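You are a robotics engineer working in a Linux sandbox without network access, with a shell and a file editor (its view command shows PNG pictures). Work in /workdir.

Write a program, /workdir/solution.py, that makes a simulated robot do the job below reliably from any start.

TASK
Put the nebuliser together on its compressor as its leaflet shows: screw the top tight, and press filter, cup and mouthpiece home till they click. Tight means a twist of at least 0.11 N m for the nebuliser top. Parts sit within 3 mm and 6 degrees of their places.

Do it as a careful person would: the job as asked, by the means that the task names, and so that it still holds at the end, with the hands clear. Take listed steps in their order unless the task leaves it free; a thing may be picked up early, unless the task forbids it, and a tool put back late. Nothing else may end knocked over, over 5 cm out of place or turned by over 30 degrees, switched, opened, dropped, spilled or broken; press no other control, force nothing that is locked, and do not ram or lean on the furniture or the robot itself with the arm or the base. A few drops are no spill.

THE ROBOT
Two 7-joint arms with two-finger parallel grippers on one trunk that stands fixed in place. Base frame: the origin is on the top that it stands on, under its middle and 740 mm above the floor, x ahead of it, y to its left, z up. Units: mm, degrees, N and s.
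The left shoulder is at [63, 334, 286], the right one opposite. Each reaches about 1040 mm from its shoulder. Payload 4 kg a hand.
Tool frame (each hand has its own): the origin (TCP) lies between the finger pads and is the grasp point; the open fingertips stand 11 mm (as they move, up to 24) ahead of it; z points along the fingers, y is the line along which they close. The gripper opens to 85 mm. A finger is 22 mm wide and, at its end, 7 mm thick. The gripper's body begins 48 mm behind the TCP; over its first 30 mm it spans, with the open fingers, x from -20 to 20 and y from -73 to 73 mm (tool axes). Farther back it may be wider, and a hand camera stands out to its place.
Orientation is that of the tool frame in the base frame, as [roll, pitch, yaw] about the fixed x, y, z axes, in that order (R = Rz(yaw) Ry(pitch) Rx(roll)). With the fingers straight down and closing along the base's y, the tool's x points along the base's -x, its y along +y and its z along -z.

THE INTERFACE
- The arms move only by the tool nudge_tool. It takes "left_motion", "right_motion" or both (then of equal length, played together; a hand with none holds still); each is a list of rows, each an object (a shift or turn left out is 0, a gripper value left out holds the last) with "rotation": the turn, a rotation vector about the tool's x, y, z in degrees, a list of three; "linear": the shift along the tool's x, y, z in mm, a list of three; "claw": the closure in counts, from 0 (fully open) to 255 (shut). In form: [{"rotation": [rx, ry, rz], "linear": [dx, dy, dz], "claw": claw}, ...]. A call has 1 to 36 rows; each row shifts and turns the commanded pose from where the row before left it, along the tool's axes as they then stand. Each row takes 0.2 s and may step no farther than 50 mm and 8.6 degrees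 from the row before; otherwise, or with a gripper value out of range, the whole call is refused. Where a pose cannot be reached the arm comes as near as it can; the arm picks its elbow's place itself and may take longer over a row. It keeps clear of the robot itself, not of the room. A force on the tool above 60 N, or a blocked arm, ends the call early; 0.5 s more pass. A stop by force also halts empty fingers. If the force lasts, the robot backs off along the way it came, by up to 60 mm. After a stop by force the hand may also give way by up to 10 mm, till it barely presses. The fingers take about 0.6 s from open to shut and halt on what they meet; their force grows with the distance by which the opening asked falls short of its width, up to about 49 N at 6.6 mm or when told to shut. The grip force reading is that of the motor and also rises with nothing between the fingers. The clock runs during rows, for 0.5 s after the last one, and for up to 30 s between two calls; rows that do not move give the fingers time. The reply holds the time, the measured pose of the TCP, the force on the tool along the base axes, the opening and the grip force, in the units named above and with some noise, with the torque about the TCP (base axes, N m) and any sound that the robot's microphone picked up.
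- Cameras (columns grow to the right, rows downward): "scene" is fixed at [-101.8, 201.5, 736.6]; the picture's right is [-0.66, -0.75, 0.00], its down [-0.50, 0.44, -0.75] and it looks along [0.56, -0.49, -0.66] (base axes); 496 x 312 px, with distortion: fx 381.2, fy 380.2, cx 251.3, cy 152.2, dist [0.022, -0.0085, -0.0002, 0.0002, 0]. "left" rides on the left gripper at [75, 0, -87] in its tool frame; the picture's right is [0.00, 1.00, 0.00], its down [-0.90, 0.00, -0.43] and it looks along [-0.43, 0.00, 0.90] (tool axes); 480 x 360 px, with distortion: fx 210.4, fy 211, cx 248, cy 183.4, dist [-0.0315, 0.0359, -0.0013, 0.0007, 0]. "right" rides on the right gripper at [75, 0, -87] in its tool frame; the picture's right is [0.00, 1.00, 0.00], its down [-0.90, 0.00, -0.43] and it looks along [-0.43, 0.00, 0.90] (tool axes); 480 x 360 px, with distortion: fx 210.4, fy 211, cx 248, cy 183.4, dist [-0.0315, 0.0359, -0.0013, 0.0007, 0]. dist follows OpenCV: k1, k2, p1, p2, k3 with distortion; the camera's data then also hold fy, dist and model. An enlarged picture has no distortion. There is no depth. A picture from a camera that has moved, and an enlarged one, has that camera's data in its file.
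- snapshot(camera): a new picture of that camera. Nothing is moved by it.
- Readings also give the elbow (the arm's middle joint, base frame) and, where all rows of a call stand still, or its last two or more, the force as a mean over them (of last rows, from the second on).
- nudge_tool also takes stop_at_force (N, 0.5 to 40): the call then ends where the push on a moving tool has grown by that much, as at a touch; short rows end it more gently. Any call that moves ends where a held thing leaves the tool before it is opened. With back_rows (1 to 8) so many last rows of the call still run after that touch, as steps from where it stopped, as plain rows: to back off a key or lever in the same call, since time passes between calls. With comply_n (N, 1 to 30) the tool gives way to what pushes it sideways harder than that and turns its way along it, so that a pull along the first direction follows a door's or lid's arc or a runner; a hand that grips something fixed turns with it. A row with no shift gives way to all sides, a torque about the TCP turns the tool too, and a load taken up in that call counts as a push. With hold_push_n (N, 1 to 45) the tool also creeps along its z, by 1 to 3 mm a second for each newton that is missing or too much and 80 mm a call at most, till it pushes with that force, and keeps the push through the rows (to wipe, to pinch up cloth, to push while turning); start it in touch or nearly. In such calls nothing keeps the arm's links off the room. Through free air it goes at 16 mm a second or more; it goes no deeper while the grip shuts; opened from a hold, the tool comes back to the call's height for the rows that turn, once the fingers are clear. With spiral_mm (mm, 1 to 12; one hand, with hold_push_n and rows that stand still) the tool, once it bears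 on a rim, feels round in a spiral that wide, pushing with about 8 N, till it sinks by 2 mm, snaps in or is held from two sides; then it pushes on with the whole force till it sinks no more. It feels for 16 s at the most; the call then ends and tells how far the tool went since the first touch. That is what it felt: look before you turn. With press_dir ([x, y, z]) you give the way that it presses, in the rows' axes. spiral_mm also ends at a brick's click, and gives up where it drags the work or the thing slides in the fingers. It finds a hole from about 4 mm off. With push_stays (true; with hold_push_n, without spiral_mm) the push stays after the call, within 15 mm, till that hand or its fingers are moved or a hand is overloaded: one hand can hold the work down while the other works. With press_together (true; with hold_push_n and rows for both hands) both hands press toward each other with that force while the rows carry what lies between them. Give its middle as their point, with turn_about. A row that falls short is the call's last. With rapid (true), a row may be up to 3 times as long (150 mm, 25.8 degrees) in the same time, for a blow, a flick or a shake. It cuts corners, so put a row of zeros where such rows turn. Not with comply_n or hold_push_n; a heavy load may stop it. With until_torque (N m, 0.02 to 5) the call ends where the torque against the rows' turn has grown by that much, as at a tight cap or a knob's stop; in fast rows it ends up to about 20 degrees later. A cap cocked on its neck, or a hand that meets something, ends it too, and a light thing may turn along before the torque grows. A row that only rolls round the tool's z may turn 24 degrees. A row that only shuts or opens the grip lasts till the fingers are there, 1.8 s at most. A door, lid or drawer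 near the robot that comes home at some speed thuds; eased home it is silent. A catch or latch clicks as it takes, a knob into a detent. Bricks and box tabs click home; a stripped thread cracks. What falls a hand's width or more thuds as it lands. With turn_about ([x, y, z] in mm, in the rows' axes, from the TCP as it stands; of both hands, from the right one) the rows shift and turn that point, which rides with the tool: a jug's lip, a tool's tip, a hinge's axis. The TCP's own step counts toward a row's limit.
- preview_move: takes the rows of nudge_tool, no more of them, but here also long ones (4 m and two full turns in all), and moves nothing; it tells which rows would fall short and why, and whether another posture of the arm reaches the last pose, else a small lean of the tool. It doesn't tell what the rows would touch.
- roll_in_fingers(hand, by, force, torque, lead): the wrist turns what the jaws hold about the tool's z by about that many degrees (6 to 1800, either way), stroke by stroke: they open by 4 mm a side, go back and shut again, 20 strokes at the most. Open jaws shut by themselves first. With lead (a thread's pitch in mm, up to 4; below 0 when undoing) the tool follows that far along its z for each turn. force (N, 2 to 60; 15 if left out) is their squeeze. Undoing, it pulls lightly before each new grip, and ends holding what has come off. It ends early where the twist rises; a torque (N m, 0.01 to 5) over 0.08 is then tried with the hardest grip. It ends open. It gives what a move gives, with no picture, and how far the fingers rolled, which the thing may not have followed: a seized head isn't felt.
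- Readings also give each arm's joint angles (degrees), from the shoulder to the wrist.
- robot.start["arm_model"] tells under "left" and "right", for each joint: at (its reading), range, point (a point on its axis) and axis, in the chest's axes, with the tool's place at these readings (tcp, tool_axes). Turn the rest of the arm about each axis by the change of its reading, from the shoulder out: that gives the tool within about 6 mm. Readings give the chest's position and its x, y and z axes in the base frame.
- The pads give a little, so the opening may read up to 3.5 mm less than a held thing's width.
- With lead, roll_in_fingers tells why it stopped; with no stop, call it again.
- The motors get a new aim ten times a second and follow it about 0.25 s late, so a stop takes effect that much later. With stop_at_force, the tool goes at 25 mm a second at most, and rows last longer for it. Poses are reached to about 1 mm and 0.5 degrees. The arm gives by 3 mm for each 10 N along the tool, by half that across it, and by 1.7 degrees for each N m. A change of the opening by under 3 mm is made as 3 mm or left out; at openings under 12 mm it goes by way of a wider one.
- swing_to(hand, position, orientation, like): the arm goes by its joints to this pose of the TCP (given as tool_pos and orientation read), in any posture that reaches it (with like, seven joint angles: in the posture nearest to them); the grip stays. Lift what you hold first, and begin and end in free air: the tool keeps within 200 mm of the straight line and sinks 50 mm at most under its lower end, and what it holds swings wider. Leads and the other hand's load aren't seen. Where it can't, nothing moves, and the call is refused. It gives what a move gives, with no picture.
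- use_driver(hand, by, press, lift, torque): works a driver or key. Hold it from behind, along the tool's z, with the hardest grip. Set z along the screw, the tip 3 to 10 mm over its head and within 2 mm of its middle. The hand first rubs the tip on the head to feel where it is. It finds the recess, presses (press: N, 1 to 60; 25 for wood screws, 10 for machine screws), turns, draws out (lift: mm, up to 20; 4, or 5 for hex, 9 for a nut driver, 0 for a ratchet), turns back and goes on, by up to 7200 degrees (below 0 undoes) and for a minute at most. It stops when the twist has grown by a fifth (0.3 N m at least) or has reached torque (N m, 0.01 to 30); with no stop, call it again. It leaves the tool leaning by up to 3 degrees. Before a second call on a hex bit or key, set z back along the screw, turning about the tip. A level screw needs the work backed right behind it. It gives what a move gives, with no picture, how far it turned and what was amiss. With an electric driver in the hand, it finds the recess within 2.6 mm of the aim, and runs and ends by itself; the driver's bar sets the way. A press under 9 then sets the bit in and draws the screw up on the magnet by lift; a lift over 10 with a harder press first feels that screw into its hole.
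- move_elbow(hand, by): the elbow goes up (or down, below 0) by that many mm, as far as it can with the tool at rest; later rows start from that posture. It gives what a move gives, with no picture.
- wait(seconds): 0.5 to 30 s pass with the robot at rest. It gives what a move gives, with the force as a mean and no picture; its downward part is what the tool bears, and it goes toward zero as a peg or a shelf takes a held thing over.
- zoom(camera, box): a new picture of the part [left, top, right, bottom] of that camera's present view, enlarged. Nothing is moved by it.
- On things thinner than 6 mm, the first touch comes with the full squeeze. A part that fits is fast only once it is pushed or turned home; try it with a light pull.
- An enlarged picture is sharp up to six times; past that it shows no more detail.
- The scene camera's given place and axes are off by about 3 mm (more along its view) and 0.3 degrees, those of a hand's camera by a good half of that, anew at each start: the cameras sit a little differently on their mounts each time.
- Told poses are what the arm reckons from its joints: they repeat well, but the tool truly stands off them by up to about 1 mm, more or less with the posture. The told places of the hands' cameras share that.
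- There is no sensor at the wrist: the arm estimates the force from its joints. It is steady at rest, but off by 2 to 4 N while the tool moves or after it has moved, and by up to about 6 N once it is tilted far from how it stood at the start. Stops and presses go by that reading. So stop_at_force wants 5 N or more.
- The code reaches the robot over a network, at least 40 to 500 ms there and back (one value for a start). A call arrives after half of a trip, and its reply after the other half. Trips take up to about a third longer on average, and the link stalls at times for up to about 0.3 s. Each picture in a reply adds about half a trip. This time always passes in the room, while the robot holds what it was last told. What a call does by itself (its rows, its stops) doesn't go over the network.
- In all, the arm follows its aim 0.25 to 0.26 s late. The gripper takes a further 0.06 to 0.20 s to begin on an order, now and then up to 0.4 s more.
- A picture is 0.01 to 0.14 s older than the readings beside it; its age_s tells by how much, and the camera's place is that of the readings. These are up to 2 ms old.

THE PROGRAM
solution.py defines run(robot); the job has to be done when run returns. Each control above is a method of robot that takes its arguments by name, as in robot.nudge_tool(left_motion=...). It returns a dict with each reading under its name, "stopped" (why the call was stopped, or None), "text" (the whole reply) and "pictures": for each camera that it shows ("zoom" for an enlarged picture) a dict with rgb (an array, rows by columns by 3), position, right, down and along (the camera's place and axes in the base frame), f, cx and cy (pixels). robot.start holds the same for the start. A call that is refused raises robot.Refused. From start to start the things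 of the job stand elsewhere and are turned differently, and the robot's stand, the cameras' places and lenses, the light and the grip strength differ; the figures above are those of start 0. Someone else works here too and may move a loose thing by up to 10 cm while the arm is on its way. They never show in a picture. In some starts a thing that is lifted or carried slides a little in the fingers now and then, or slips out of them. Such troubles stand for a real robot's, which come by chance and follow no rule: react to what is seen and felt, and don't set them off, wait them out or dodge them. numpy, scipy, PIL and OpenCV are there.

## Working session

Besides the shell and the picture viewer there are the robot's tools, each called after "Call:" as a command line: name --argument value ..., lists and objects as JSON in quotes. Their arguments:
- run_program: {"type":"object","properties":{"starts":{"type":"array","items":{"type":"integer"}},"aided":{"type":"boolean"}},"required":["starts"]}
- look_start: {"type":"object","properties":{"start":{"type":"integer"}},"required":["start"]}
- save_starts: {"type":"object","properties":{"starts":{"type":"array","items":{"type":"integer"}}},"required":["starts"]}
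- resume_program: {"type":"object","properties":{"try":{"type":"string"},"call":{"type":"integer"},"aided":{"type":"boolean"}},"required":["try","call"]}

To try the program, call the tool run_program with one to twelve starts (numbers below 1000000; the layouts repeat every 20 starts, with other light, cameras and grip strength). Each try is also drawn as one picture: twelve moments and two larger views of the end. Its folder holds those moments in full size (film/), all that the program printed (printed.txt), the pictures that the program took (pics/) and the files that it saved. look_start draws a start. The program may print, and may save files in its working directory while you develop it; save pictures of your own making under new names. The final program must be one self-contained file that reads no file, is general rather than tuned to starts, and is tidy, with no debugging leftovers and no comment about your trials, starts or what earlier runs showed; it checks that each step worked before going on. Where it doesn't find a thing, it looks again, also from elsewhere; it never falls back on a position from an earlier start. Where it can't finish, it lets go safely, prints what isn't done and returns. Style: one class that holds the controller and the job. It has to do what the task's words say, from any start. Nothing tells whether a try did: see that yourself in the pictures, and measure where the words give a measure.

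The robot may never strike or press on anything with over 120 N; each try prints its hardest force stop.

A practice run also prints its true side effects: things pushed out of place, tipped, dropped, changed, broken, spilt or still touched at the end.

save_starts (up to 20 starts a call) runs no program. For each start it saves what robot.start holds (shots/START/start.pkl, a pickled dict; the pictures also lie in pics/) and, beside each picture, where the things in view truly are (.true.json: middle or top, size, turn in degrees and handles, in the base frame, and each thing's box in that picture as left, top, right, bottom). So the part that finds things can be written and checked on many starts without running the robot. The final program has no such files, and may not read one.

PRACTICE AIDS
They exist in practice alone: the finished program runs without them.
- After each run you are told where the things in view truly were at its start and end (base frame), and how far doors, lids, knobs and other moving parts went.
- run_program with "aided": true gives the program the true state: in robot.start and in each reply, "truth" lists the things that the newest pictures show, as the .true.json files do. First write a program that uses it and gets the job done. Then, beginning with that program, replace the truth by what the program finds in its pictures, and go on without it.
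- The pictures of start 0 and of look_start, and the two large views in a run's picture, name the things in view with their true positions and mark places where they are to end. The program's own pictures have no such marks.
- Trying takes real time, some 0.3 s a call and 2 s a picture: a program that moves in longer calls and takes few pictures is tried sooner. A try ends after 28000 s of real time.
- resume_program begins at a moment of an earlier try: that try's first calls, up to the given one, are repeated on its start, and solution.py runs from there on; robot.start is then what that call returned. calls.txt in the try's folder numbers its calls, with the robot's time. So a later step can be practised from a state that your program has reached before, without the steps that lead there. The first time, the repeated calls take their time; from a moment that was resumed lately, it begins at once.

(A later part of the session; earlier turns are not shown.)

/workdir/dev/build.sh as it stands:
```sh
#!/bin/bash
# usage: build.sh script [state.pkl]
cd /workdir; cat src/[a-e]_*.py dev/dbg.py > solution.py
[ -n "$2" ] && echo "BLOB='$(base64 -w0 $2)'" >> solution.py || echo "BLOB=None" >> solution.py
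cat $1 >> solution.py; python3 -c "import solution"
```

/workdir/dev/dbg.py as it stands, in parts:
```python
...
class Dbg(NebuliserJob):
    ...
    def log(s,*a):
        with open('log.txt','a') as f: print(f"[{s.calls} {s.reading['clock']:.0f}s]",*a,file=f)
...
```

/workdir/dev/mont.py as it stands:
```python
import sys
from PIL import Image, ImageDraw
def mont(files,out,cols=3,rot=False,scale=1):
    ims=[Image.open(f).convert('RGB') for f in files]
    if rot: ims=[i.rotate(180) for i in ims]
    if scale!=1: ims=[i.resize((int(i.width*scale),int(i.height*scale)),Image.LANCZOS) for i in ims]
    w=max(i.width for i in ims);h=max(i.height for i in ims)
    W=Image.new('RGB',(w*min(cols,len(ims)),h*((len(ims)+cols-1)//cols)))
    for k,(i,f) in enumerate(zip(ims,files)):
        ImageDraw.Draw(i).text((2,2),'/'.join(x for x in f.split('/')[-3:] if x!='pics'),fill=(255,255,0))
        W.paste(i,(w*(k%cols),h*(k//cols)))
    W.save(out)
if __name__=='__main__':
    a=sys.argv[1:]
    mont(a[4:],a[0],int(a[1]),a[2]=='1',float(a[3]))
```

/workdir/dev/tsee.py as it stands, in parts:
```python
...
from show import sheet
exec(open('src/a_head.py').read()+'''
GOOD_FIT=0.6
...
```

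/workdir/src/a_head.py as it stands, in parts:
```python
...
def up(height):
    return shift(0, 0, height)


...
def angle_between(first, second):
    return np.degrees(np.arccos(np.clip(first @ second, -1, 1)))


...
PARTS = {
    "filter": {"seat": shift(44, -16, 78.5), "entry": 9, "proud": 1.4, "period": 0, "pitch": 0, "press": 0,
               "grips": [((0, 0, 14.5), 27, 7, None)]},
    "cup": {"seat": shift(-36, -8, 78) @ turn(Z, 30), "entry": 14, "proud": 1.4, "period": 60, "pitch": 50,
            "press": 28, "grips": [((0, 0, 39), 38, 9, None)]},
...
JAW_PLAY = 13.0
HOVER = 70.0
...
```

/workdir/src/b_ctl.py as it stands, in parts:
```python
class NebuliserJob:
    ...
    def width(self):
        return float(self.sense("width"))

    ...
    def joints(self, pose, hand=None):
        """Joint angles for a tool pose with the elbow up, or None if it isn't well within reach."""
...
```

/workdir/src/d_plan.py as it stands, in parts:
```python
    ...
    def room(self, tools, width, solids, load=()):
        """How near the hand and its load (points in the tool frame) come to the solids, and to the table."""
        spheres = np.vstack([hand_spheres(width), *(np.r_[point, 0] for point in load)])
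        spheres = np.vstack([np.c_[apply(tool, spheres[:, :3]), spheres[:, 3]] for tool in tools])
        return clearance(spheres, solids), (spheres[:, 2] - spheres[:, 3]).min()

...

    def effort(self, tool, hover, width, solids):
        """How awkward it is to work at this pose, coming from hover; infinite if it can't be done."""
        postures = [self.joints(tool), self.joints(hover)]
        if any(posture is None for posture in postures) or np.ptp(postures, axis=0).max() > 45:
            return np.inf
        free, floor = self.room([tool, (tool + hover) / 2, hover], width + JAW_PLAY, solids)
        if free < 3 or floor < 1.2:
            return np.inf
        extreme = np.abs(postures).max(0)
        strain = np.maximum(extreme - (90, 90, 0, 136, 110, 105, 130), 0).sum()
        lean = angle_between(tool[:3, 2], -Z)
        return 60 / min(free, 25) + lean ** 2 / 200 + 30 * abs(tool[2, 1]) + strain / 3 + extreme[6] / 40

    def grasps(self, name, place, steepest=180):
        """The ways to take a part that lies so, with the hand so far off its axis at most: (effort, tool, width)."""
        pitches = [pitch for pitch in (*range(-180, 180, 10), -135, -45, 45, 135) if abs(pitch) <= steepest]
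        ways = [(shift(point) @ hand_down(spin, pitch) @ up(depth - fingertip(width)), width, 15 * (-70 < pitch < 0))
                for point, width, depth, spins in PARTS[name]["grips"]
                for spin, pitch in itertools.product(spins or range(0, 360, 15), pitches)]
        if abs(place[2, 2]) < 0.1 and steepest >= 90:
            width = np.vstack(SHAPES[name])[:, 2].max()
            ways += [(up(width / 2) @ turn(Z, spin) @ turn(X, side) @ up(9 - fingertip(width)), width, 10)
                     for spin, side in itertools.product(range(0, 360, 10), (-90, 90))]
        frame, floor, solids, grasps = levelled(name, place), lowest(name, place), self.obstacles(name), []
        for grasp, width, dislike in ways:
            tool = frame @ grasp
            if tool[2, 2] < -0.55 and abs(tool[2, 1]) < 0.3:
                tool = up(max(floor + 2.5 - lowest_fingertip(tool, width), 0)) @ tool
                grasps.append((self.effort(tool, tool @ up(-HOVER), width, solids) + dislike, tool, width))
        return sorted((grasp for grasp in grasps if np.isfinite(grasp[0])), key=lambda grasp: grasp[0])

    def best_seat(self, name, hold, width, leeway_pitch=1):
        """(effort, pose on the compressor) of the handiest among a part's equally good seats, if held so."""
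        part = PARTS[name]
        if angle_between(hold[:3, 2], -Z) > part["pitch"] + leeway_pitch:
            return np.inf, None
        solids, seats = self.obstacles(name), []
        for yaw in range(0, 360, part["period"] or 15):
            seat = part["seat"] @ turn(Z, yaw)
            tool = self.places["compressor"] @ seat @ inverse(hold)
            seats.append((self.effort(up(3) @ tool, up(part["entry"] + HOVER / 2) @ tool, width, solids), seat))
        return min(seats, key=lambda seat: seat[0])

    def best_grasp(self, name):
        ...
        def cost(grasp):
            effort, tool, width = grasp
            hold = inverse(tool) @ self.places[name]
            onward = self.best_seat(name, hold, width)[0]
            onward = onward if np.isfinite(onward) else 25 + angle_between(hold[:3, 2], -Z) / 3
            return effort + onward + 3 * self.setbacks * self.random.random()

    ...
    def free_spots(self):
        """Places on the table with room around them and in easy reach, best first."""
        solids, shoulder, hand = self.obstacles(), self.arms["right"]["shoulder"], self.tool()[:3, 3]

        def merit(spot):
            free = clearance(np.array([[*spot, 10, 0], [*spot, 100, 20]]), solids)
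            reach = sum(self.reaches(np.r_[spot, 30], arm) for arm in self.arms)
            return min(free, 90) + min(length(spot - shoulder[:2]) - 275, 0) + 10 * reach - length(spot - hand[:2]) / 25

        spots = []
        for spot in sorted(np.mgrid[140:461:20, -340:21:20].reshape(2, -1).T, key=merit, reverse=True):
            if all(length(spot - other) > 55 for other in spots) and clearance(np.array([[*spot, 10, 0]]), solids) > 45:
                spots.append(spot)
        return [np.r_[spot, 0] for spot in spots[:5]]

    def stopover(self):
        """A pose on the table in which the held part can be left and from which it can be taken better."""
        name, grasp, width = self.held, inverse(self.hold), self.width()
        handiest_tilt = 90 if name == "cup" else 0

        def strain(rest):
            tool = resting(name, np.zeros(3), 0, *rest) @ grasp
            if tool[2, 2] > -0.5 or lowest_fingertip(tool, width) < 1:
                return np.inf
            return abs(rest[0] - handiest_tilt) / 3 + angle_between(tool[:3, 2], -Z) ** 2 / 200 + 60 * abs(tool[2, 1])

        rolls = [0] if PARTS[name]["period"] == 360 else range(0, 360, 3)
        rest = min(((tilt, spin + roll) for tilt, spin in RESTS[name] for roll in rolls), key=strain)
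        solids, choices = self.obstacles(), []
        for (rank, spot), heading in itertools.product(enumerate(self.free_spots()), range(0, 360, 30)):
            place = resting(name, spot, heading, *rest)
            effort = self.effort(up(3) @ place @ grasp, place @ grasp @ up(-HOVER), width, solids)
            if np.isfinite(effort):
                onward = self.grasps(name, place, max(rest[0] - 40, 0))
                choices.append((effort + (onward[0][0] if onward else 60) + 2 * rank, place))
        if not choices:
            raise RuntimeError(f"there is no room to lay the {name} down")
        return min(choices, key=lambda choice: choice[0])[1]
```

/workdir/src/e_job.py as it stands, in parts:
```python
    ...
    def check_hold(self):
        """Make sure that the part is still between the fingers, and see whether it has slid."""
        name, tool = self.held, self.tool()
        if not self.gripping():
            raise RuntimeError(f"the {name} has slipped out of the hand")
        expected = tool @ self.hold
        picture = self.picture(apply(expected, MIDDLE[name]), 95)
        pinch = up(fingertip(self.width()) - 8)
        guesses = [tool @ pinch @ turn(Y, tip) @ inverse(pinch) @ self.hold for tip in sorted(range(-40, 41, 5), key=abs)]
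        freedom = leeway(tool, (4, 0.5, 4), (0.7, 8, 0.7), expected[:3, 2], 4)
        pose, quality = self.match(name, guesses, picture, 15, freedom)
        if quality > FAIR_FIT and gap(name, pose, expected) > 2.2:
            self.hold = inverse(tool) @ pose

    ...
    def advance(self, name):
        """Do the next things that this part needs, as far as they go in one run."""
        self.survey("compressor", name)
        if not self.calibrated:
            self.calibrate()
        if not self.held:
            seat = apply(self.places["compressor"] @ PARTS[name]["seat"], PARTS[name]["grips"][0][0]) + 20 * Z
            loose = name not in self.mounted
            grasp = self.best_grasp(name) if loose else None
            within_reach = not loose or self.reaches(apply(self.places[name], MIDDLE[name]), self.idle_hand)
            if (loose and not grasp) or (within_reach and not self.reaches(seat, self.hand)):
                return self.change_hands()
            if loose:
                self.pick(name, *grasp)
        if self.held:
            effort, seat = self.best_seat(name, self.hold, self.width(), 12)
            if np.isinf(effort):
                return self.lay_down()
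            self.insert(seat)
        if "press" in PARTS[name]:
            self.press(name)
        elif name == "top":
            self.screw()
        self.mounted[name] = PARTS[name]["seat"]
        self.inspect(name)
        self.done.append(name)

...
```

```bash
        pose,q=NebuliserJob.match(s,name,guesses,picture,*a,**k); s.lastpic=picture
        who=sys._getframe(1).f_code.co_name
        if who!='identify':
            s.draw(name,pose,q,picture,who[:2]); t=s.tr.get(name); e=''
            if t:
                c=np.vstack(SHAPES[name]); c=(0,0,46) if name=='compressor' else (c.max(0)+c.min(0))/2
                e=f"err {(apply(pose,c)-t['centre']).round(1)} tilt {angle_between(pose[:3,2],Z):.0f}/{t['tilt']}"
            s.log('  FIT',who,name,f'q{q:.2f}',pose[:3,3].round(1),f'gap {gap(name,pose,guesses[0]):.1f}',(apply(pose,MIDDLE[name])-apply(guesses[0],MIDDLE[name])).round(1),rotation_vector(inverse(guesses[0])@pose).round(1),e)
        return pose,q
    def identify(s,name,spot,*a):
        pose,q=NebuliserJob.identify(s,name,spot,*a); s.log('  ID',name,f'q{q:.2f}',apply(pose,MIDDLE[name]).round(1),f'tilt {angle_between(pose[:3,2],Z):.0f}')
        if q>0.5: s.draw(name,pose,q,s.lastpic,'id')
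        return pose,q
    def truth(s,*names):
        r=s.robot.snapshot(camera='scene'); s.calls+=1
        return [(t['name'].split()[-1],t['centre'],t['yaw'],t['tilt'],t['foot_top_z']) for t in r.get('truth',[]) if t['name'].split()[-1] in names]
    def save(s,tag=''):
        d={k:v for k,v in s.__dict__.items() if k not in('robot','lastpic')}; d['reading']={k:v for k,v in s.reading.items() if k!='pictures'}
        d['arms']={h:dict(a,lens={k:v for k,v in a['lens'].items() if k not in('rgb','tone')}) for h,a in s.arms.items()}
        d['start0']={k:s.robot.start[k] for k in('arm_model','chest position')}
        pickle.dump(d,open(f'state{s.calls:03d}{tag}.pkl','wb'))
    @classmethod
    def load(c,robot,blob):
        s=c.__new__(c); s.__dict__.update(pickle.loads(base64.b64decode(blob))); s.robot=robot; robot.start.update(s.start0); return s
def _trace(fn):
    base=getattr(NebuliserJob,fn)
    def f(s,*a,**k):
        s.log('>>',fn,*[x for x in a if isinstance(x,str)])
        if fn in('advance','insert','press','screw','lay_down'): s.save()
        t=time.process_time()
        try: r=base(s,*a,**k)
        except RuntimeError as e:
            if fn=='advance': s.log('!!',e); print(f'[{s.calls}]',end=' ')
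            raise
        if fn=='calibrate': s.log('CAM',P6(s.camera_error))
        if fn=='stopover': s.log('   ->',r[:3,3].round(),f'tilt {angle_between(r[:3,2],Z):.0f} cpu {time.process_time()-t:.1f}'); print(f'({s.held} laid down)')
        if fn=='best_grasp' and r: s.log('   ->',f'lean {angle_between(r[0][:3,2],-Z):.0f} w {r[1]} cpu {time.process_time()-t:.1f}',s.joints(r[0]).round())
        if fn=='change_hands': print('(hands changed)')
        return r
    setattr(Dbg,fn,f)
for _f in 'advance survey calibrate pick insert press screw lay_down stopover best_grasp change_hands back_off'.split(): _trace(_f)
E
cat > dev/full.py <<'E'
def run(robot):
    Dbg(robot).run()
E
cat > dev/tplan.py <<'E'
import sys; sys.path.insert(0,'/workdir/dev')
from off import *
import time
K={'compressor':'nebuliser compressor','filter':'yellow air filter','cup':'medicine cup','baffle':'green baffle','top':'nebuliser top','mouthpiece':'white mouthpiece'}
def setup(n,rng):
    j=job(n); T=truth(n)
    for k,v in K.items():
        if v not in T: print('not in view',k); continue
        t=T[v]; c=np.r_[t['centre'][:2],0]
        if k=='compressor': j.places[k]=shift(c)@turn(Z,t['yaw'])
        else: j.places[k]=resting(k,c,rng.uniform(0,360),*RESTS[k][rng.integers(2) if k in('cup','mouthpiece') else 0])
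    l=T['nebuliser leaflet']['centre']; j.fixtures.append(solid(shift(l[0]-96,l[1],0)@turn(Y,28)@shift(97,0,100),100,235,205))
    j.clutter=[solid(shift(t['centre'][:2],0),26,13) for k,t in T.items() if 'lid' in k]
    def swing(goal,hand=None):
        h=hand or j.hand; j.reading[h+'_joint angles']=j.joints(goal,h); j.reading[h+'_tool_pos']=goal[:3,3]; j.reading[h+'_orientation']=Rotation.from_matrix(goal[:3,:3]).as_euler('xyz',degrees=True)
    j.swing=swing; swing(LOOKOUTS[0]); return j
def play(j,name):
    out=[]
    for k in range(6):
        j.travel(LOOKOUTS[0]); g=j.best_grasp(name)
        if not g: out.append('HANDS'); j.change_hands(); continue
        t,w=g; j.reading[j.hand+'_width']=w+13; j.travel(t@up(-HOVER)); j.reading[j.hand+'_width']=w; j.swing(t@up(-35)); j.held=name; j.hold=inverse(t)@j.places.pop(name)
        out.append(f'l{angle_between(t[:3,2],-Z):.0f}w{w:.0f}'+('u' if t[2,0]<-.2 and name in('cup','mouthpiece') else ''))
        e,seat=j.best_seat(name,j.hold,w,12)
        if np.isfinite(e):
            t=j.places['compressor']@seat@inverse(j.hold); j.travel(up(PARTS[name]['entry']+35)@t); j.held=None; j.mounted[name]=seat
            assert j.joints(t@up(-HOVER)) is not None,'retreat'
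            j.swing(t@up(-HOVER)); return out+[f'e{e:.0f}']
        p=j.stopover(); t=p@inverse(j.hold); j.travel(up(35)@t); j.held=None; j.places[name]=p; j.swing(t@up(-HOVER)); out.append(f'>({p[0,3]:.0f},{p[1,3]:.0f},t{angle_between(p[:3,2],Z):.0f})')
    return out+['FAIL']
if __name__=='__main__':
  for n in map(int,sys.argv[2:]):
    j=setup(n,np.random.default_rng(int(sys.argv[1])+n)); t0=time.time(); s=[]
    for name in PARTS:
        if name not in j.places: continue
        try: s.append(name[0]+':'+''.join(play(j,name)))
        except Exception as e: s.append(f'{name} ERR {e!r}'); break
    print(n,' '.join(s),f'{time.time()-t0:.0f}s',flush=True)
E
dev/build.sh dev/full.py; (python3 dev/tplan.py 0 $(seq 0 9) > /tmp/a1 2>&1 & sleep 2; python3 dev/tplan.py 0 $(seq 10 19) > /tmp/a2 2>&1; wait); cat /tmp/a1 /tmp/a2
```

```text
0 f:l0w27e7 cup ERR AssertionError('retreat') 1s
1 f:l0w27e7 c:l10w58>(420,-310,t90)l40w38e16 b:l20w12>(420,-340,t0)l0w12e10 t:l20w45>(160,-20,t0)l0w45e6 m:l20w56u>(160,-88,t90)l45w56e16 8s
2 f:l20w27>(180,0,t0)l0w27e7 c:l10w38>(165,-106,t90)l42w38e17 b:l0w12e10 t:l20w45>(180,-80,t0)l0w45e6 m:l4w56>(243,-61,t90)l45w56e16 7s
3 f:l10w27e7 c:l0w38>(375,-66,t90)l40w38e17 b:l0w12e10 t:l10w45e6 m:l24w36u>(223,-121,t90)l40w56e19 4s
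4 f:l0w27e7 c:l40w38e17 b:l0w12e10 t:l0w45e6 m:l20w56u>(203,-81,t90)l20w56u>(203,-61,t90)l20w56u>(179,-23,t90)l20w56u>(183,-93,t90)l20w56u>(203,-81,t90)l20w56u>(203,-61,t90)FAIL 6s
5 f:l10w27e7 c:l0w38>(395,-66,t90)l40w38e16 b:l30w12>(180,-80,t0)l0w12e10 t:l0w45e6 m:l34w36u>(263,-81,t90)l40w56e19 6s
6 f:l0w27e7 c:l42w38e16 b:l20w12>(340,-320,t0)l0w12e10 t:l30w45>(340,-320,t0)l0w45e6 m:l11w56>(323,-267,t90)l40w56e19 5s
7 f:l10w27e7 c:l25w38u>(375,-66,t90)l40w38e16 b:l0w12e10 t:l20w45>(180,0,t0)l0w45e6 m:l16w36u>(337,-319,t90)l20w56u>(337,-319,t90)l20w56u>(337,-319,t90)l20w56u>(337,-319,t90)l20w56u>(337,-319,t90)l20w56u>(337,-319,t90)FAIL 8s
8 f:l0w27e7 c:l52w38ue18 b:l0w12e10 t:l0w45e6 m:l45w56e17 3s
9 f:l10w27e7 c:l42w38e17 b:l0w12e10 t:l30w45>(340,-300,t0)l0w45e6 m:l11w56>(203,-101,t90)l40w56e19 4s
10 f:l0w27e7 c:l10w38>(345,-314,t90)l45w38e14 b:l0w12e10 t:l20w45>(340,-340,t0)l0w45e6 m:l20w56u>(263,-161,t90)l40w56e19 7s
11 f:l0w27e7 c:l42w38e17 b:l0w12e10 t:l10w45e6 m:l36w36u>(348,-240,t90)l50w56ue17 3s
12 f:l20w27>(340,-340,t0)l0w27e7 c:l30w58u>(340,-310,t90)l42w38e16 b:l0w12e10 t:HANDSl0w45e6 m:l20w56>(341,-243,t90)l40w56e19 5s
13 f:l0w27e7 c:l30w58u>(150,20,t90)l40w38e17 b:l0w12e10 t:l10w45e6 m:l4w56>(333,-37,t90)l40w56e19 5s
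14 f:l0w27e7 c:l10w38>(134,-75,t90)l45w38e14 b:l30w12>(160,-60,t0)l0w12e10 t:l0w45e6 m:l20w56u>(223,-121,t90)l20w56u>(163,-93,t90)l20w56u>(163,-93,t90)l20w56u>(163,-93,t90)l20w56u>(163,-93,t90)l20w56u>(163,-93,t90)FAIL 10s
15 f:l0w27e9 c:l30w38u>(335,-86,t90)l40w38e16 b:l0w12e10 t:l0w45e6 m:l11w56>(179,-77,t90)l40w56e19 4s
16 f:l10w27e7 c:l50w38ue19 b:l10w12e14 t:l0w45e6 m:l4w56>(323,-307,t90)l40w56e19 2s
17 f:l0w27e7 c:l42w38e17 b:l0w12e10 t:l20w45>(340,-320,t0)l0w45e6 m:l50w56ue27 4s
18 f:l20w27>(240,-120,t0)l0w27e7 c:l10w38>(426,-35,t90)l40w38e16 b:l0w12e10 t:l10w45e7 m:l40w56e19 5s
19 f:l0w27e7 c:l0w38>(235,-106,t90)l40w38e17 b:l20w12>(220,-100,t0)l0w12e10 t:l0w45e6 m:l4w56>(352,-300,t90)l20w56u>(343,-307,t90)l20w56u>(343,-307,t90)l20w56u>(343,-307,t90)l20w56u>(343,-307,t90)l20w56u>(343,-307,t90)FAIL 11s
```

```bash
cd /workdir && python3 - <<'E'
s=open('src/a_head.py').read()
s=s.replace('"pitch": 0','"pitch": 18').replace('"pitch": 50','"pitch": 58')
open('src/a_head.py','w').write(s)
s=open('src/d_plan.py').read()
a=s.index("    def effort("); b=s.index("        if free < 3")
s=s[:a]+'''    def effort(self, tool, width, solids, rise=0.0):
        """How awkward it is to work at this pose, with room behind it and over it; infinite if it can't be done."""
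        tools = [tool, tool @ up(-HOVER), up(rise) @ tool][:3 if rise else 2]
        postures = [self.joints(pose) for pose in tools]
        if any(posture is None for posture in postures) or np.ptp(postures, axis=0).max() > 45:
            return np.inf
        free, floor = self.room(tools + [(tool + pose) / 2 for pose in tools[1:]], width + JAW_PLAY, solids)
'''+s[b:]
s=s.replace("self.effort(tool, tool @ up(-HOVER), width, solids)","self.effort(tool, width, solids)")
s=s.replace('self.effort(up(3) @ tool, up(part["entry"] + HOVER / 2) @ tool, width, solids)','self.effort(up(3) @ tool, width, solids, part["entry"] + HOVER / 2)')
s=s.replace("self.effort(up(3) @ place @ grasp, place @ grasp @ up(-HOVER), width, solids)","self.effort(up(3) @ place @ grasp, width, solids, HOVER / 2)")
s=s.replace(", leeway_pitch=1","").replace(" + leeway_pitch","")
s=s.replace("else 25 + angle_between(hold[:3, 2], -Z) / 3","else 25 + 35 * np.searchsorted((55, 142), angle_between(hold[:3, 2], -Z))")
s=s.replace("-340:21:20","-340:-19:20")
open('src/d_plan.py','w').write(s)
s=open('src/e_job.py').read()
s=s.replace("self.width(), 12)","self.width())")
open('src/e_job.py','w').write(s)
E
sed -i 's/j.hold,w,12/j.hold,w/' dev/tplan.py
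dev/build.sh dev/full.py; (python3 dev/tplan.py 0 $(seq 0 9) > /tmp/a1 2>&1 & sleep 2; python3 dev/tplan.py 0 $(seq 10 19) > /tmp/a2 2>&1; wait); cat /tmp/a1 /tmp/a2 | sed 's/f:.* m:/m:/'
```

```text
0 m:l4w56>(323,-247,t90)l40w56>(368,-280,t0)l0w56e7 8s
1 m:l40w56u>(180,-72,t0)l10w56e7 11s
2 m:l4w56>(243,-61,t90)l40w56>(164,-87,t0)l10w56e8 12s
3 m:l24w36u>(223,-121,t90)l40w56e19 7s
4 m:l40w56u>(184,-87,t0)l0w56e7 7s
5 m:l34w36u>(263,-81,t90)l40w56e19 9s
6 m:l20w56u>(332,-320,t90)l40w56e19 8s
7 m:l20w56u>(363,-61,t90)l40w56>(332,-340,t0)l10w29e7 8s
8 m:l45w56e17 6s
9 m:l11w56>(203,-101,t90)l45w56e18 6s
10 m:l20w56u>(263,-161,t90)l45w56e17 11s
11 m:l30w56u>(223,-121,t90)l40w56e19 6s
12 m:l4w56>(337,-321,t90)l40w56e19 8s
13 m:l4w56>(333,-37,t90)l40w56e19 8s
14 m:l40w56>(332,-280,t0)l0w29e7 10s
15 m:l11w56>(179,-77,t90)l40w56e19 7s
16 m:l20w56u>(323,-307,t90)l40w56e19 5s
17 m:l40w56u>(332,-340,t0)l0w56e7 7s
18 m:l40w56e19 8s
19 m:l4w56>(352,-300,t90)l40w56>(368,-320,t0)l0w29e7 11s
```

Call:
run_program --starts '[8,0]' --aided true

```text
start 8: the program ran to its end; ended at 881 s after 383 calls; force stops 0; side effects: neb mouth is still touched; picture: runs/022_start8/film.png
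truly, at the start (base frame, mm): nebuliser compressor middle [413.0, -72.0, 46.0], turned 111.0 degrees; green baffle middle [192.0, 3.0, 28.0], turned 91.0 degrees; yellow air filter middle [290.0, -77.0, 11.0], turned 82.0 degrees; medicine cup middle [243.0, -206.0, 19.0], turned -61.0 degrees; nebuliser top middle [364.0, -302.0, 23.0], turned 52.0 degrees; white mouthpiece middle [138.0, -78.0, 13.0], turned 167.0 degrees; nebuliser leaflet middle [623.0, -189.0, 133.0], turned -90.0 degrees; yellow pot lid middle [400.0, 107.0, 6.0], turned -65.0 degrees; blue pot lid middle [323.0, 108.0, 6.0], turned -87.0 degrees; teal pot lid middle [469.0, 183.0, 6.0], turned -54.0 degrees; red pot lid middle [398.0, 182.0, 6.0], turned -76.0 degrees; purple pot lid middle [322.0, 181.0, 6.0], turned -98.0 degrees; orange pot lid middle [254.0, 109.0, 6.0], turned -109.0 degrees; green pot lid middle [256.0, 180.0, 6.0], turned -120.0 degrees
truly, at the end (base frame, mm): nebuliser compressor middle [418.0, -85.0, 46.0], turned 118.0 degrees; green baffle middle [442.0, -112.0, 126.0], turned 58.0 degrees; yellow air filter middle [411.0, -38.0, 89.0], turned 97.0 degrees; medicine cup middle [442.0, -113.0, 107.0], turned 177.0 degrees; nebuliser top middle [442.0, -113.0, 147.0], turned -84.0 degrees; white mouthpiece middle [396.0, -200.0, 300.0], turned 178.0 degrees; nebuliser leaflet middle [623.0, -189.0, 133.0], turned -90.0 degrees; carousel base middle [358.0, 340.0, 41.0], turned -90.0 degrees; carousel leaflet middle [627.0, 380.0, 133.0], turned -90.0 degrees; yellow pot lid middle [400.0, 107.0, 6.0], turned -65.0 degrees; purple pot lid middle [322.0, 181.0, 6.0], turned -98.0 degrees; red pot lid middle [398.0, 182.0, 6.0], turned -76.0 degrees; blue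 pot lid middle [323.0, 108.0, 6.0], turned -87.0 degrees; green pot lid middle [256.0, 180.0, 6.0], turned -120.0 degrees
(mouthpiece laid down)
[269] mouthpiece: the mouthpiece didn't go into its place
[283] mouthpiece: the mouthpiece didn't go into its place
[297] mouthpiece: the mouthpiece didn't go into its place
[311] mouthpiece: the mouthpiece didn't go into its place
[325] mouthpiece: the mouthpiece didn't go into its place
[339] mouthpiece: the mouthpiece didn't go into its place
[353] mouthpiece: the mouthpiece didn't go into its place
[367] mouthpiece: the mouthpiece didn't go into its place
[381] mouthpiece: the mouthpiece didn't go into its place
done: ['filter', 'cup', 'baffle', 'top']

start 0: the program ran to its end; ended at 729 s after 456 calls; force stops 0; side effects: neb mouth is still touched; picture: runs/022_start0/film.png
truly, at the start (base frame, mm): nebuliser compressor middle [290.0, -84.0, 46.0], turned 175.0 degrees; green baffle middle [149.0, -197.0, 28.0], turned -155.0 degrees; yellow air filter middle [387.0, -247.0, 11.0], turned 34.0 degrees; medicine cup middle [245.0, -399.0, 19.0], turned 28.0 degrees; nebuliser top middle [296.0, -324.0, 23.0], turned -173.0 degrees; white mouthpiece middle [311.0, -236.0, 13.0], turned 115.0 degrees; nebuliser leaflet middle [560.0, -161.0, 133.0], turned -95.0 degrees; yellow pot lid middle [350.0, 57.0, 6.0], turned -65.0 degrees; teal pot lid middle [419.0, 133.0, 6.0], turned -54.0 degrees; red pot lid middle [348.0, 132.0, 6.0], turned -76.0 degrees; blue pot lid middle [273.0, 58.0, 6.0], turned -87.0 degrees; purple pot lid middle [272.0, 131.0, 6.0], turned -98.0 degrees
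truly, at the end (base frame, mm): nebuliser compressor middle [337.0, -85.0, 46.0], turned 166.0 degrees; yellow air filter middle [298.0, -59.0, 89.0], turned 63.0 degrees; medicine cup middle [374.0, -86.0, 107.0], turned -73.0 degrees; nebuliser top middle [374.0, -86.0, 147.0], turned 8.0 degrees; white mouthpiece middle [416.0, -200.0, 305.0], turned -175.0 degrees; nebuliser leaflet middle [560.0, -161.0, 133.0], turned -95.0 degrees; carousel leaflet middle [577.0, 330.0, 133.0], turned -90.0 degrees; carousel base middle [308.0, 290.0, 41.0], turned -90.0 degrees; yellow pot lid middle [350.0, 57.0, 6.0], turned -65.0 degrees; blue pot lid middle [273.0, 58.0, 6.0], turned -87.0 degrees
(baffle laid down)
[146] baffle: the baffle has slipped out of the hand
[175] baffle: the baffle didn't go into its place
(mouthpiece laid down)
(mouthpiece laid down)
[319] mouthpiece: the right arm was stopped on its way
(mouthpiece laid down)
[371] mouthpiece: the mouthpiece didn't go into its place
[384] mouthpiece: the mouthpiece didn't go into its place
[398] mouthpiece: the mouthpiece didn't go into its place
[412] mouthpiece: the mouthpiece didn't go into its place
[426] mouthpiece: the mouthpiece didn't go into its place
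[440] mouthpiece: the mouthpiece didn't go into its place
[454] mouthpiece: the mouthpiece didn't go into its place
done: ['filter', 'cup', 'baffle', 'top']
```

```bash
cd /workdir && cat > dev/lg.sh <<'E'
#!/bin/bash
# lg.sh run from to [width]
awk -v a=$2 -v b=$3 '{n=substr($1,2)+0; if(n>=a&&n<=b)print}' /workdir/runs/$1/log.txt | sed -E 's/stopped in row ([0-9]+) \((right|left) hand\): the force on the tool changed.*/STOP\1/; s/, / /g; s/  +/ /g; s/\[ /[/g; s/ [0-9]+s\]/]/' | cut -c1-${4:-150}
E
chmod +x dev/lg.sh; dev/lg.sh 022_start8 258 269 200; echo; grep -n ">> screw" runs/022_start8/log.txt; awk '/>> screw/,/>> advance/' runs/022_start8/log.txt | grep nudge | awk '{print $(NF-11),$(NF-7),$(NF-5),$(NF-3),$(NF-1)}' | tr -d '[],' | tr '\n' '|'; r=runs/022_start8;  python3 dev/mont.py view/a.png 3 1 1 $(ls $r/m2[56]* | tail -6)
```

```text
[258] FIT check_hold mouthpiece q0.75 [187.1 -85.1 41.4] gap 4.7 [-1.2 -2.9 -1.6] [-0.6 -3.1 -2. ] err [-0.5 -2.8 -1. ] tilt 93/90
[258] >> insert
[259] swing [192.4 -45.7 120.2] [176.1 39.9 57.6] F [-2.6 0.0 -5.1] Tz 0.1 w 56.8 30.8 
[260] swing [440.8 -83.1 240.5] [179.1 -53.4 -65.1] F [-3.7 -1.5 -0.8] Tz 0.37 w 56.8 30.9 
[261] FIT confirm compressor q0.78 [412.8 -72.6 0.2] gap 0.9 [-0.1 -0.6 0. ] [-0. -0. -0.4] err [-0.1 -0.6 0.2] tilt 0/0
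[262] FIT check_hold mouthpiece q0.67 [433.5 -102.5 207.9] gap 4.3 [-0.2 1. 3.4] [-0.1 2.3 -0.3] err [-0.1 -0.9 -0.1] tilt 3/3
[263] nudge stop [440.7 -85.4 207.1] [179.7 -50.8 -65.7] F [-1.8 -0.9 0.5] Tz 0.09 w 56.5 30.1 
[264] FIT confirm compressor q0.73 [412.9 -72.5 0.1] gap 0.4 [0.1 0.1 0. ] [-0. 0. -0.2] err [-0. -0.5 0.1] tilt 0/0
[265] FIT check_hold mouthpiece q0.69 [433. -103. 173.8] gap 0.6 [0.1 0.4 -0. ] [0.1 -0.1 0.3] err [-0.3 -0.2 -0.2] tilt 0/1
[266] nudge stop [440.8 -85.4 196.0] [179.7 -50.9 -65.6] F [-0.9 0.1 1.9] Tz 0.15 w 56.5 30.6 ['STOP9
[267] FIT confirm compressor q0.68 [412.8 -72.6 0.1] gap 0.3 [-0.1 -0.2 0. ] [-0. 0. 0.1] err [-0.1 -0.7 0.1] tilt 0/0
[268] nudge hold spir pres [441.1 -88.9 188.1] [177.6 -51.3 -61.9] F [-2.2 1.9 5.5] Tz 0.03 w 56.5 31.1 ['the right tool went since the first touch: [0.3 -4.0 -6.9]']
[269] nudge [442.3 -91.0 215.3] [178.2 -51.5 -63.7] F [-1.7 0.4 -4.4] Tz 0.05 w 56.5 30.3 
[269] !! the mouthpiece didn't go into its place
[269] >> back_off

183:[163 292s] >> screw
-179.9 -1.5 0.9 -0.06 57.5|-179.9 0.5 2.7 0.02 57.5|179.9 -0.2 -0.4 0.03 57.5|180.0 -0.2 -0.8 0.05 44.8|180.0 -1.1 3.3 0.05 44.8|-179.7 -4.2 3.5 -0.05 44.5|-179.7 -3.5 0.7 -0.07 44.5|179.9 -1.6 -1.6 -0.24 57.5|179.9 -1.0 -2.4 0.09 57.5|179.9 -0.8 -2.0 0.04 44.8|179.9 -1.6 2.1 0.04 44.8|179.7 -1.2 2.4 0.03 44.8|179.7 -0.9 -0.5 0.03 44.8|-180.0 -0.6 -1.5 0.01 58.0|-179.8 0.4 -0.3 -0.14 58.0|-179.8 0.4 -0.2 -0.14 44.0|-179.8 -0.5 3.9 -0.1 44.0|-179.7 -3.0 2.4 0.07 43.5|-179.6 -2.7 -0.3 0.07 43.5|-179.9 -0.1 -1.5 -0.13 58.0|179.8 -0.3 -0.8 0.0 58.0|179.9 0.4 -1.0 -0.06 44.8|179.9 -0.8 3.0 -0.03 44.8|179.9 -0.5 3.0 -0.06 44.8|179.9 -1.1 2.9 0.02 44.8|179.8 -0.5 2.5 0.02 44.8|179.8 -0.1 2.8 0.01 44.8|179.8 0.6 3.2 0.09 44.8|179.8 -0.6 1.9 0.03 44.8|179.8 -1.3 2.0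 -0.04 44.5|179.8 -0.9 2.9 0.11 44.5|179.9 -2.2 4.0 0.1 44.5|179.8 -0.2 2.8 0.24 44.5|179.8 -1.1 3.8 0.09 44.0|179.9 0.4 3.6 0.77 43.5|180.0 -0.1 1.3 -0.1 56.8|180.0 -1.5 -1.4 -0.05 56.8|
```

View /workdir/view/a.png

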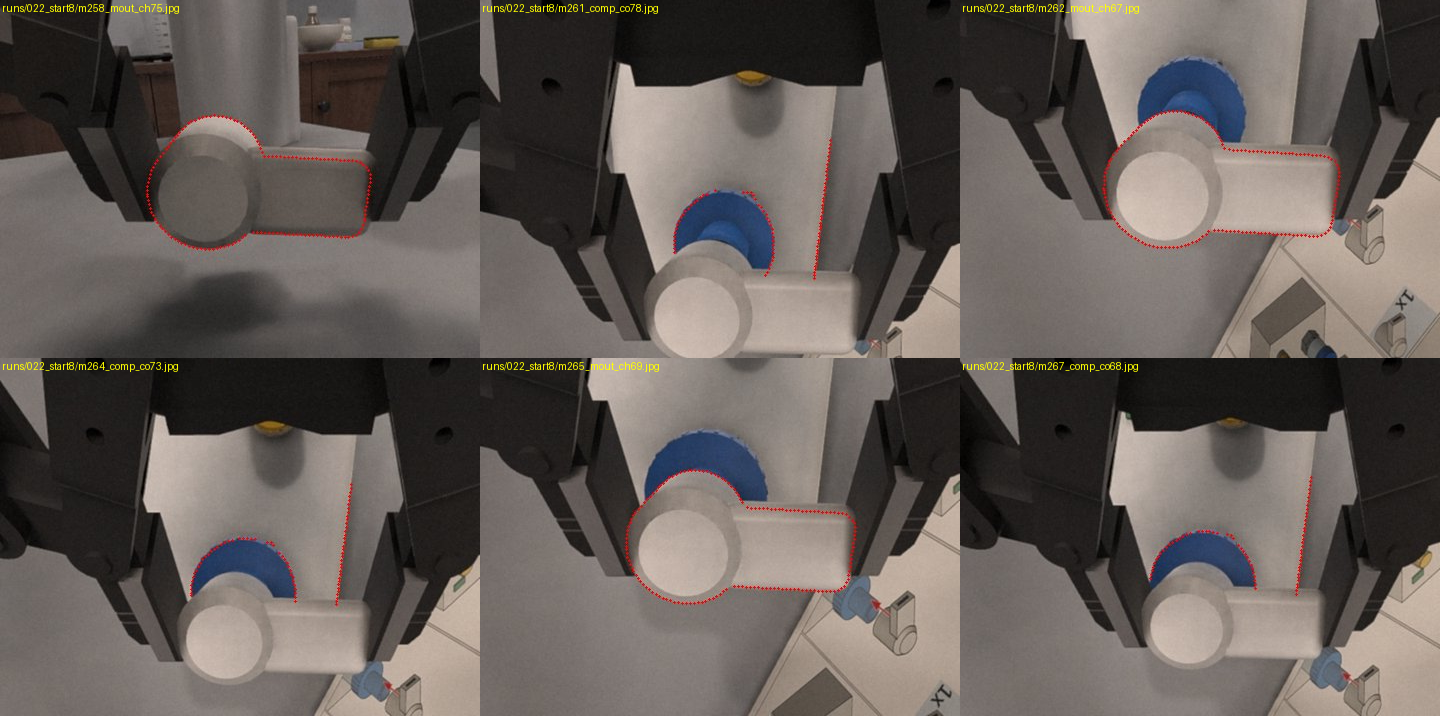

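```bash
cd /workdir && dev/lg.sh 022_start8 270 330 200 | grep -E "STOP|spir|FIT check" | cut -c1-190; echo;  dev/lg.sh 022_start0 355 400 200 | grep -E "STOP|spir|FIT check"; echo; dev/lg.sh 022_start0 138 176 170 | grep -v "confirm [ftcm][iouo][lpu]"; echo; dev/lg.sh 022_start0 310 322 230
```

```text
[276] FIT check_hold mouthpiece q0.70 [433.8 -106.3 205. ] gap 0.9 [-0.2 0.5 -0.2] [0.1 -0.7 0.2] err [-0.5 -0.3 -0. ] tilt 1/0
[279] FIT check_hold mouthpiece q0.70 [433.5 -106.9 174.5] gap 0.8 [-0.1 0.5 0.2] [0.2 -0.4 0.4] err [-0.8 0.2 0.5] tilt 0/0
[280] nudge stop [440.9 -89.3 190.1] [179.3 -51.0 -64.4] F [-1.1 0.1 -0.4] Tz 0.08 w 56.5 30.5 ['STOP13
[282] nudge hold spir pres [441.5 -88.9 188.4] [178.5 -51.3 -63.9] F [-5.2 -5.0 8.5] Tz 0.22 w 56.5 30.8 ['the right tool went since the first touch: [0.3 0.2 -1.6]']
[290] FIT check_hold mouthpiece q0.69 [435.8 -106.2 205.1] gap 0.9 [-0.3 0.5 -0. ] [0.1 -0.3 0.5] err [-0.7 0.2 0.1] tilt 1/0
[293] FIT check_hold mouthpiece q0.70 [435.4 -107.2 174.1] gap 0.9 [-0.2 0.6 0.1] [0. -0.4 0.5] err [-1. 0.1 0.1] tilt 1/0
[294] nudge stop [442.8 -89.2 194.6] [179.4 -50.4 -63.1] F [-3.1 0.1 -2.9] Tz 0.27 w 56.5 30.9 ['STOP9
[296] nudge hold spir pres [444.2 -88.4 188.7] [178.4 -51.1 -60.2] F [-7.8 -5.1 10.0] Tz 0.28 w 56.5 30.8 ['the right tool went since the first touch: [1.2 0.8 -2.9]']
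[304] FIT check_hold mouthpiece q0.68 [439.1 -107.1 204.9] gap 0.7 [-0.2 0.3 0.3] [0.1 -0.4 0.5] err [-0.6 -0.3 -0.1] tilt 1/1
[307] FIT check_hold mouthpiece q0.69 [439.2 -107.6 175.1] gap 0.8 [-0.1 0.5 0.3] [0.2 -0.3 0.4] err [-0.4 -0.7 -0. ] tilt 1/1
[308] nudge stop [445.2 -89.1 190.2] [179.0 -50.8 -60.5] F [-1.2 0.2 0.5] Tz 0.16 w 56.5 30.4 ['STOP12
[310] nudge hold spir pres [444.5 -89.6 188.3] [179.7 -51.1 -59.9] F [2.0 -0.4 6.4] Tz 0.05 w 56.5 30.5 ['the right tool went since the first touch: [-0.9 -0.4 -1.8]']
[318] FIT check_hold mouthpiece q0.66 [438. -108.1 205.7] gap 1.1 [0.1 0.7 0.6] [0.2 0. 0.4] err [-0.6 -0.3 0.7] tilt 0/0
[321] FIT check_hold mouthpiece q0.71 [437.8 -109.6 174.1] gap 0.8 [-0. 0.3 0.5] [-0.1 -0.5 0.5] err [-0.8 -0.9 0.1] tilt 1/0
[322] nudge stop [444.3 -91.0 190.4] [179.4 -50.7 -61.0] F [-0.7 0.5 0.2] Tz 0.01 w 56.5 30.5 ['STOP12
[324] nudge hold spir pres [444.2 -90.8 188.2] [178.9 -51.1 -59.4] F [-3.4 -5.1 7.8] Tz -0.1 w 56.5 31.2 ['the right tool went since the first touch: [-0.2 0.3 -2.0]']

[360] FIT check_hold mouthpiece q0.79 [332.3 -265.9 35.8] gap 1.6 [0.6 -0.4 0.6] [0.6 -1.5 1. ] err [0.1 -0.5 0.6] tilt 2/0
[364] FIT check_hold mouthpiece q0.72 [327.8 -79. 206.4] gap 3.4 [1.6 0.3 1.2] [0.4 -2.9 2. ] err [1.7 -0.3 1.2] tilt 3/1
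[367] FIT check_hold mouthpiece q0.75 [326.5 -79.7 174. ] gap 0.5 [-0.3 0. -0.1] [0.3 0.6 -0.1] err [0.9 -0.1 0.9] tilt 0/3
[368] nudge stop [328.6 -65.6 194.0] [-179.9 7.0 -5.2] F [0.5 0.1 -2.2] Tz 0.06 w 56.2 40.0 ['STOP12
[370] nudge hold spir pres [332.6 -63.0 191.7] [179.4 8.3 -8.0] F [-8.9 -4.3 7.4] Tz 0.19 w 56.2 39.6 ['the right tool went since the first touch: [4.2 2.5 -2.2]']
[377] FIT check_hold mouthpiece q0.71 [326.8 -79.4 204.6] gap 0.5 [-0. -0.2 0.3] [0.4 0.2 0.2] err [1.2 0.3 1.5] tilt 0/2
[380] FIT check_hold mouthpiece q0.74 [331.9 -75.7 175.2] gap 2.0 [0.5 0.4 1. ] [0.6 -1.8 1.5] err [1.2 0. 2.1] tilt 2/2
[381] nudge stop [333.4 -62.2 194.4] [-179.8 6.8 -3.2] F [0.3 1.1 0.7] Tz -0.05 w 56.2 40.0 ['STOP11
[383] nudge hold spir pres [335.7 -61.8 191.3] [179.9 7.1 -3.3] F [3.4 -1.7 7.7] Tz 0.03 w 56.2 39.9 ['the right tool went since the first touch: [2.1 0.5 -2.8]']
[391] FIT check_hold mouthpiece q0.76 [339.8 -74.6 203.8] gap 3.7 [3.2 -0.4 -1. ] [-0.5 0.1 0.5] err [1. -0.2 0.9] tilt 0/1
[394] FIT check_hold mouthpiece q0.80 [337. -74.7 174. ] gap 0.5 [-0.2 0.2 -0.2] [-0.2 0.1 -0.2] err [0.5 -0.2 1.1] tilt 0/1
[395] nudge stop [335.0 -61.3 195.1] [179.6 7.1 -5.7] F [-1.1 1.1 -0.8] Tz -0.09 w 56.2 47.5 ['STOP11
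[397] nudge hold spir pres [334.9 -61.2 191.0] [179.5 6.9 -4.6] F [0.8 0.6 7.4] Tz -0.04 w 56.2 48.1 ['the right tool went since the first touch: [-0.3 -0.2 -4.0]']

[138] swing [379.1 -300.4 134.7] [-179.8 0.0 0.1] F [-0.5 0.9 -0.8] Tz -0.06 w 25.5 0.1 
[139] FIT confirm baffle q0.97 [379.5 -299.9 0. ] gap 0.5 [0.1 0.5 0. ] [0. 0. -0.] err [-0.5 0.1 0. ] tilt 0/0
[140] nudge stop [379.4 -300.0 99.7] [-179.9 0.0 0.1] F [-0.1 1.0 0.1] Tz 0.16 w 25.5 0.1 
[141] FIT confirm baffle q0.95 [379.6 -300. -0. ] gap 0.1 [0.1 -0.1 -0. ] [0. 0. -0.] err [-0.4 -0.1 -0. ] tilt 0/0
[142] nudge stop [379.0 -300.1 64.8] [-179.9 0.0 0.1] F [-0.4 0.5 0.1] Tz 0.01 w 25.5 0.0 
[143] FIT confirm baffle q0.95 [379.8 -300. -0. ] gap 0.3 [0.2 0.1 -0. ] [0. 0. -0.] err [-0.2 0. -0. ] tilt 0/0
[144] nudge [379.2 -300.1 64.9] [-179.9 0.0 0.1] F [-0.4 0.6 0.1] Tz 0.03 w 13.3 40.2 
[145] FIT confirm baffle q0.90 [379.8 -299.8 -0. ] gap 0.1 [-0. 0.1 -0. ] [-0. 0. -0.] err [-0.2 0.2 -0. ] tilt 0/0
[146] nudge [379.6 -300.0 100.2] [-179.9 0.0 0.1] F [-0.8 1.6 -2.4] Tz 0.07 w 3.3 0.0 ['stopped in row 3 (right hand): the held thing left the tool; the commanded pose is
[146] !! the baffle has slipped out of the hand
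[146] >> back_off
[147] nudge [379.6 -300.1 170.3] [-179.9 0.0 0.1] F [-1.4 2.1 -1.4] Tz -0.02 w 3.3 0.1 
[147] >> advance baffle
[147] >> survey compressor baffle
[148] swing [399.9 -199.6 319.9] [-179.9 -0.1 0.2] F [-0.5 1.5 -0.6] Tz 0.15 w 3.3 0.0 
[152] FIT confirm compressor q0.87 [289.8 -82.7 -0. ] gap 0.3 [-0.1 0.3 -0. ] [0. 0. 0.] err [-0.2 1.3 -0. ] tilt 0/0
[153] ID baffle q0.32 [222.5 89.6 24. ] tilt 0
[154] ID baffle q0.97 [378.3 -300.3 24. ] tilt 0
[154] >> best_grasp baffle
[154] -> lean 0 w 12 cpu 2.0 [5. 27. -0. 129. -0. 24. 10.]
[154] >> pick baffle
[155] nudge [400.0 -200.0 319.5] [-179.9 0.0 0.1] F [-0.4 1.5 -0.6] Tz 0.17 w 25.2 0.0 
[156] swing [378.2 -300.7 134.9] [-179.7 0.0 15.1] F [0.0 1.5 0.7] Tz -0.16 w 25.2 0.1 
[157] FIT confirm baffle q0.97 [378.8 -300.2 0. ] gap 0.5 [0.5 0.1 0. ] [0. -0. 0.] err [-0.2 -0.2 0. ] tilt 0/0
[158] nudge stop [378.6 -300.2 100.1] [-179.7 0.0 15.1] F [-0.1 1.9 -0.6] Tz 0.0 w 25.2 0.1 
[159] FIT confirm baffle q0.95 [378.8 -300.3 0. ] gap 0.1 [-0. -0.1 0. ] [0. 0. -0.] err [-0.2 -0.3 0. ] tilt 0/0
[160] nudge stop [378.3 -300.7 65.3] [-179.7 0.0 15.1] F [-0.3 1.7 -0.1] Tz 0.13 w 25.2 0.0 
[161] FIT confirm baffle q0.96 [378.6 -300.4 0. ] gap 0.2 [-0.1 -0.1 0. ] [0. 0. -0.] err [-0.4 -0.4 0. ] tilt 0/0
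[162] nudge [378.3 -300.6 65.3] [-179.7 0.0 15.1] F [-0.2 1.8 0.0] Tz 0.09 w 12.9 34.6 
[163] FIT confirm baffle q0.92 [378.7 -300.3 0. ] gap 0.1 [0. 0.1 0. ] [-0. -0. 0.] err [-0.3 -0.3 0. ] tilt 0/0
[164] nudge [379.5 -300.5 99.8] [-179.7 0.0 15.1] F [-0.2 0.4 -0.1] Tz -0.08 w 12.9 34.3 
[165] FIT check_hold baffle q0.91 [379.6 -300.4 34.7] gap 0.3 [-0.2 -0.1 0.2] [-0.1 0. -0. ] err [-0.3 -0.3 -0.3] tilt 0/0
[165] >> insert
[166] swing [326.1 -78.5 236.6] [-179.8 -0.1 39.9] F [-0.2 0.1 -0.8] Tz -0.16 w 12.9 34.3 
[167] FIT confirm compressor q0.93 [289.7 -83.6 0.1] gap 0.9 [-0.1 -0.8 0. ] [-0. -0. 0.] err [-0.3 0.4 0.1] tilt 0/0
[168] FIT check_hold baffle q0.90 [326.8 -78.3 170.5] gap 0.9 [0.4 -0.1 -0.8] [-0.1 0.1 -0. ] err [-0.2 -0.2 0.5] tilt 0/0
[169] nudge stop [325.9 -79.4 205.0] [-179.8 -0.1 39.9] F [-0.3 1.2 -0.2] Tz 0.15 w 12.9 33.6 
[170] FIT confirm compressor q0.92 [289.9 -83.3 0.1] gap 0.4 [0.2 0.3 0. ] [-0. -0. -0.] err [-0.1 0.7 0.1] tilt 0/0
[171] FIT check_hold baffle q0.89 [326.8 -78.2 140.1] gap 1.4 [0.6 1. 0.4] [-0.3 0.3 -0. ] err [-0.2 1. 1.1] tilt 0/0
[172] nudge stop [326.1 -78.7 167.7] [-179.8 -0.1 39.9] F [0.1 0.2 0.0] Tz 0.28 w 12.6 32.4 ['STOP22
[173] FIT confirm compressor q0.93 [289.9 -83.4 0.1] gap 0.2 [0.1 -0.2 0. ] [0. 0. -0.] err [-0.1 0.6 0.1] tilt 0/0
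[174] nudge hold spir pres [327.7 -80.8 168.0] [-178.9 -0.2 39.5] F [-0.7 0.2 0.8] Tz -0.05 w 12.6 32.6 ['the right tool went since the first touch: [1.5 -2.0 0.1]' 'stop
[175] nudge [327.6 -81.1 216.7] [-178.9 -0.2 39.5] F [0.1 1.1 -0.2] Tz -0.1 w 12.6 32.3 
[175] !! the baffle didn't go into its place
[175] >> back_off
[176] nudge [327.7 -81.1 251.9] [-178.9 -0.2 39.5] F [-0.2 1.5 0.7] Tz -0.01 w 12.6 32.2 
[176] >> advance baffle
[176] >> survey compressor baffle

[310] FIT confirm mouthpiece q0.85 [323.1 -246.1 14.6] gap 1.6 [0.6 -0.3 0.1] [0.4 0.1 2.1] err [-0.1 0.1 0.3] tilt 90/90
[311] nudge stop [365.5 -285.8 56.8] [-172.2 -39.8 115.3] F [-0.4 1.7 -0.2] Tz 0.32 w 69.2 0.0 
[312] FIT confirm mouthpiece q0.85 [323. -246.3 14.6] gap 0.4 [-0.1 -0.2 0.1] [-0. 0. -0.5] err [-0.2 -0.1 0.2] tilt 90/90
[313] nudge stop [351.5 -267.8 30.1] [-172.2 -39.8 115.3] F [-1.0 1.4 1.1] Tz 0.12 w 69.2 0.1 
[314] FIT confirm mouthpiece q0.88 [322.9 -245.8 14.7] gap 0.8 [-0.2 0.4 0.1] [-0.3 -0. -1.4] err [-0.4 0.3 -0. ] tilt 90/90
[315] nudge [352.7 -267.6 30.4] [-171.7 -39.7 114.8] F [-1.5 1.6 4.3] Tz 0.01 w 56.2 47.8 
[316] FIT confirm mouthpiece q0.91 [321.5 -245.9 14.8] gap 1.4 [-1.4 -0. 0. ] [0.1 0. 0.1] err [-0.8 0.2 0. ] tilt 90/90
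[317] nudge [365.6 -286.2 56.4] [-171.8 -39.6 114.9] F [-1.5 1.7 -1.0] Tz 0.08 w 56.2 47.7 
[318] FIT check_hold mouthpiece q0.81 [335. -264.4 40.8] gap 3.2 [0.5 0.3 -0.7] [0.6 -1. -3.6] err [-0.4 -0.1 -1. ] tilt 91/90
[318] >> lay_down
[318] >> stopover
[318] -> [348. -280. 0.] tilt 0 cpu 0.3
[319] swing [347.1 -289.8 61.1] [-136.7 -1.0 26.1] F [-2.0 1.8 0.6] Tz 0.05 w 47.7 0.1 ['stopped (right hand): the held thing left the tool; the commanded pose is now the measured one']
[319] !! the right arm was stopped on its way
[319] >> back_off
[320] nudge [367.6 -333.1 112.3] [-136.7 -1.0 26.1] F [-2.1 1.9 -1.2] Tz 0.04 w 47.7 0.1 
[320] >> advance mouthpiece
[320] >> survey compressor mouthpiece
[321] swing [400.3 -200.0 320.4] [-179.9 0.1 -0.1] F [-0.2 1.6 -1.1] Tz -0.02 w 47.7 0.0 
```

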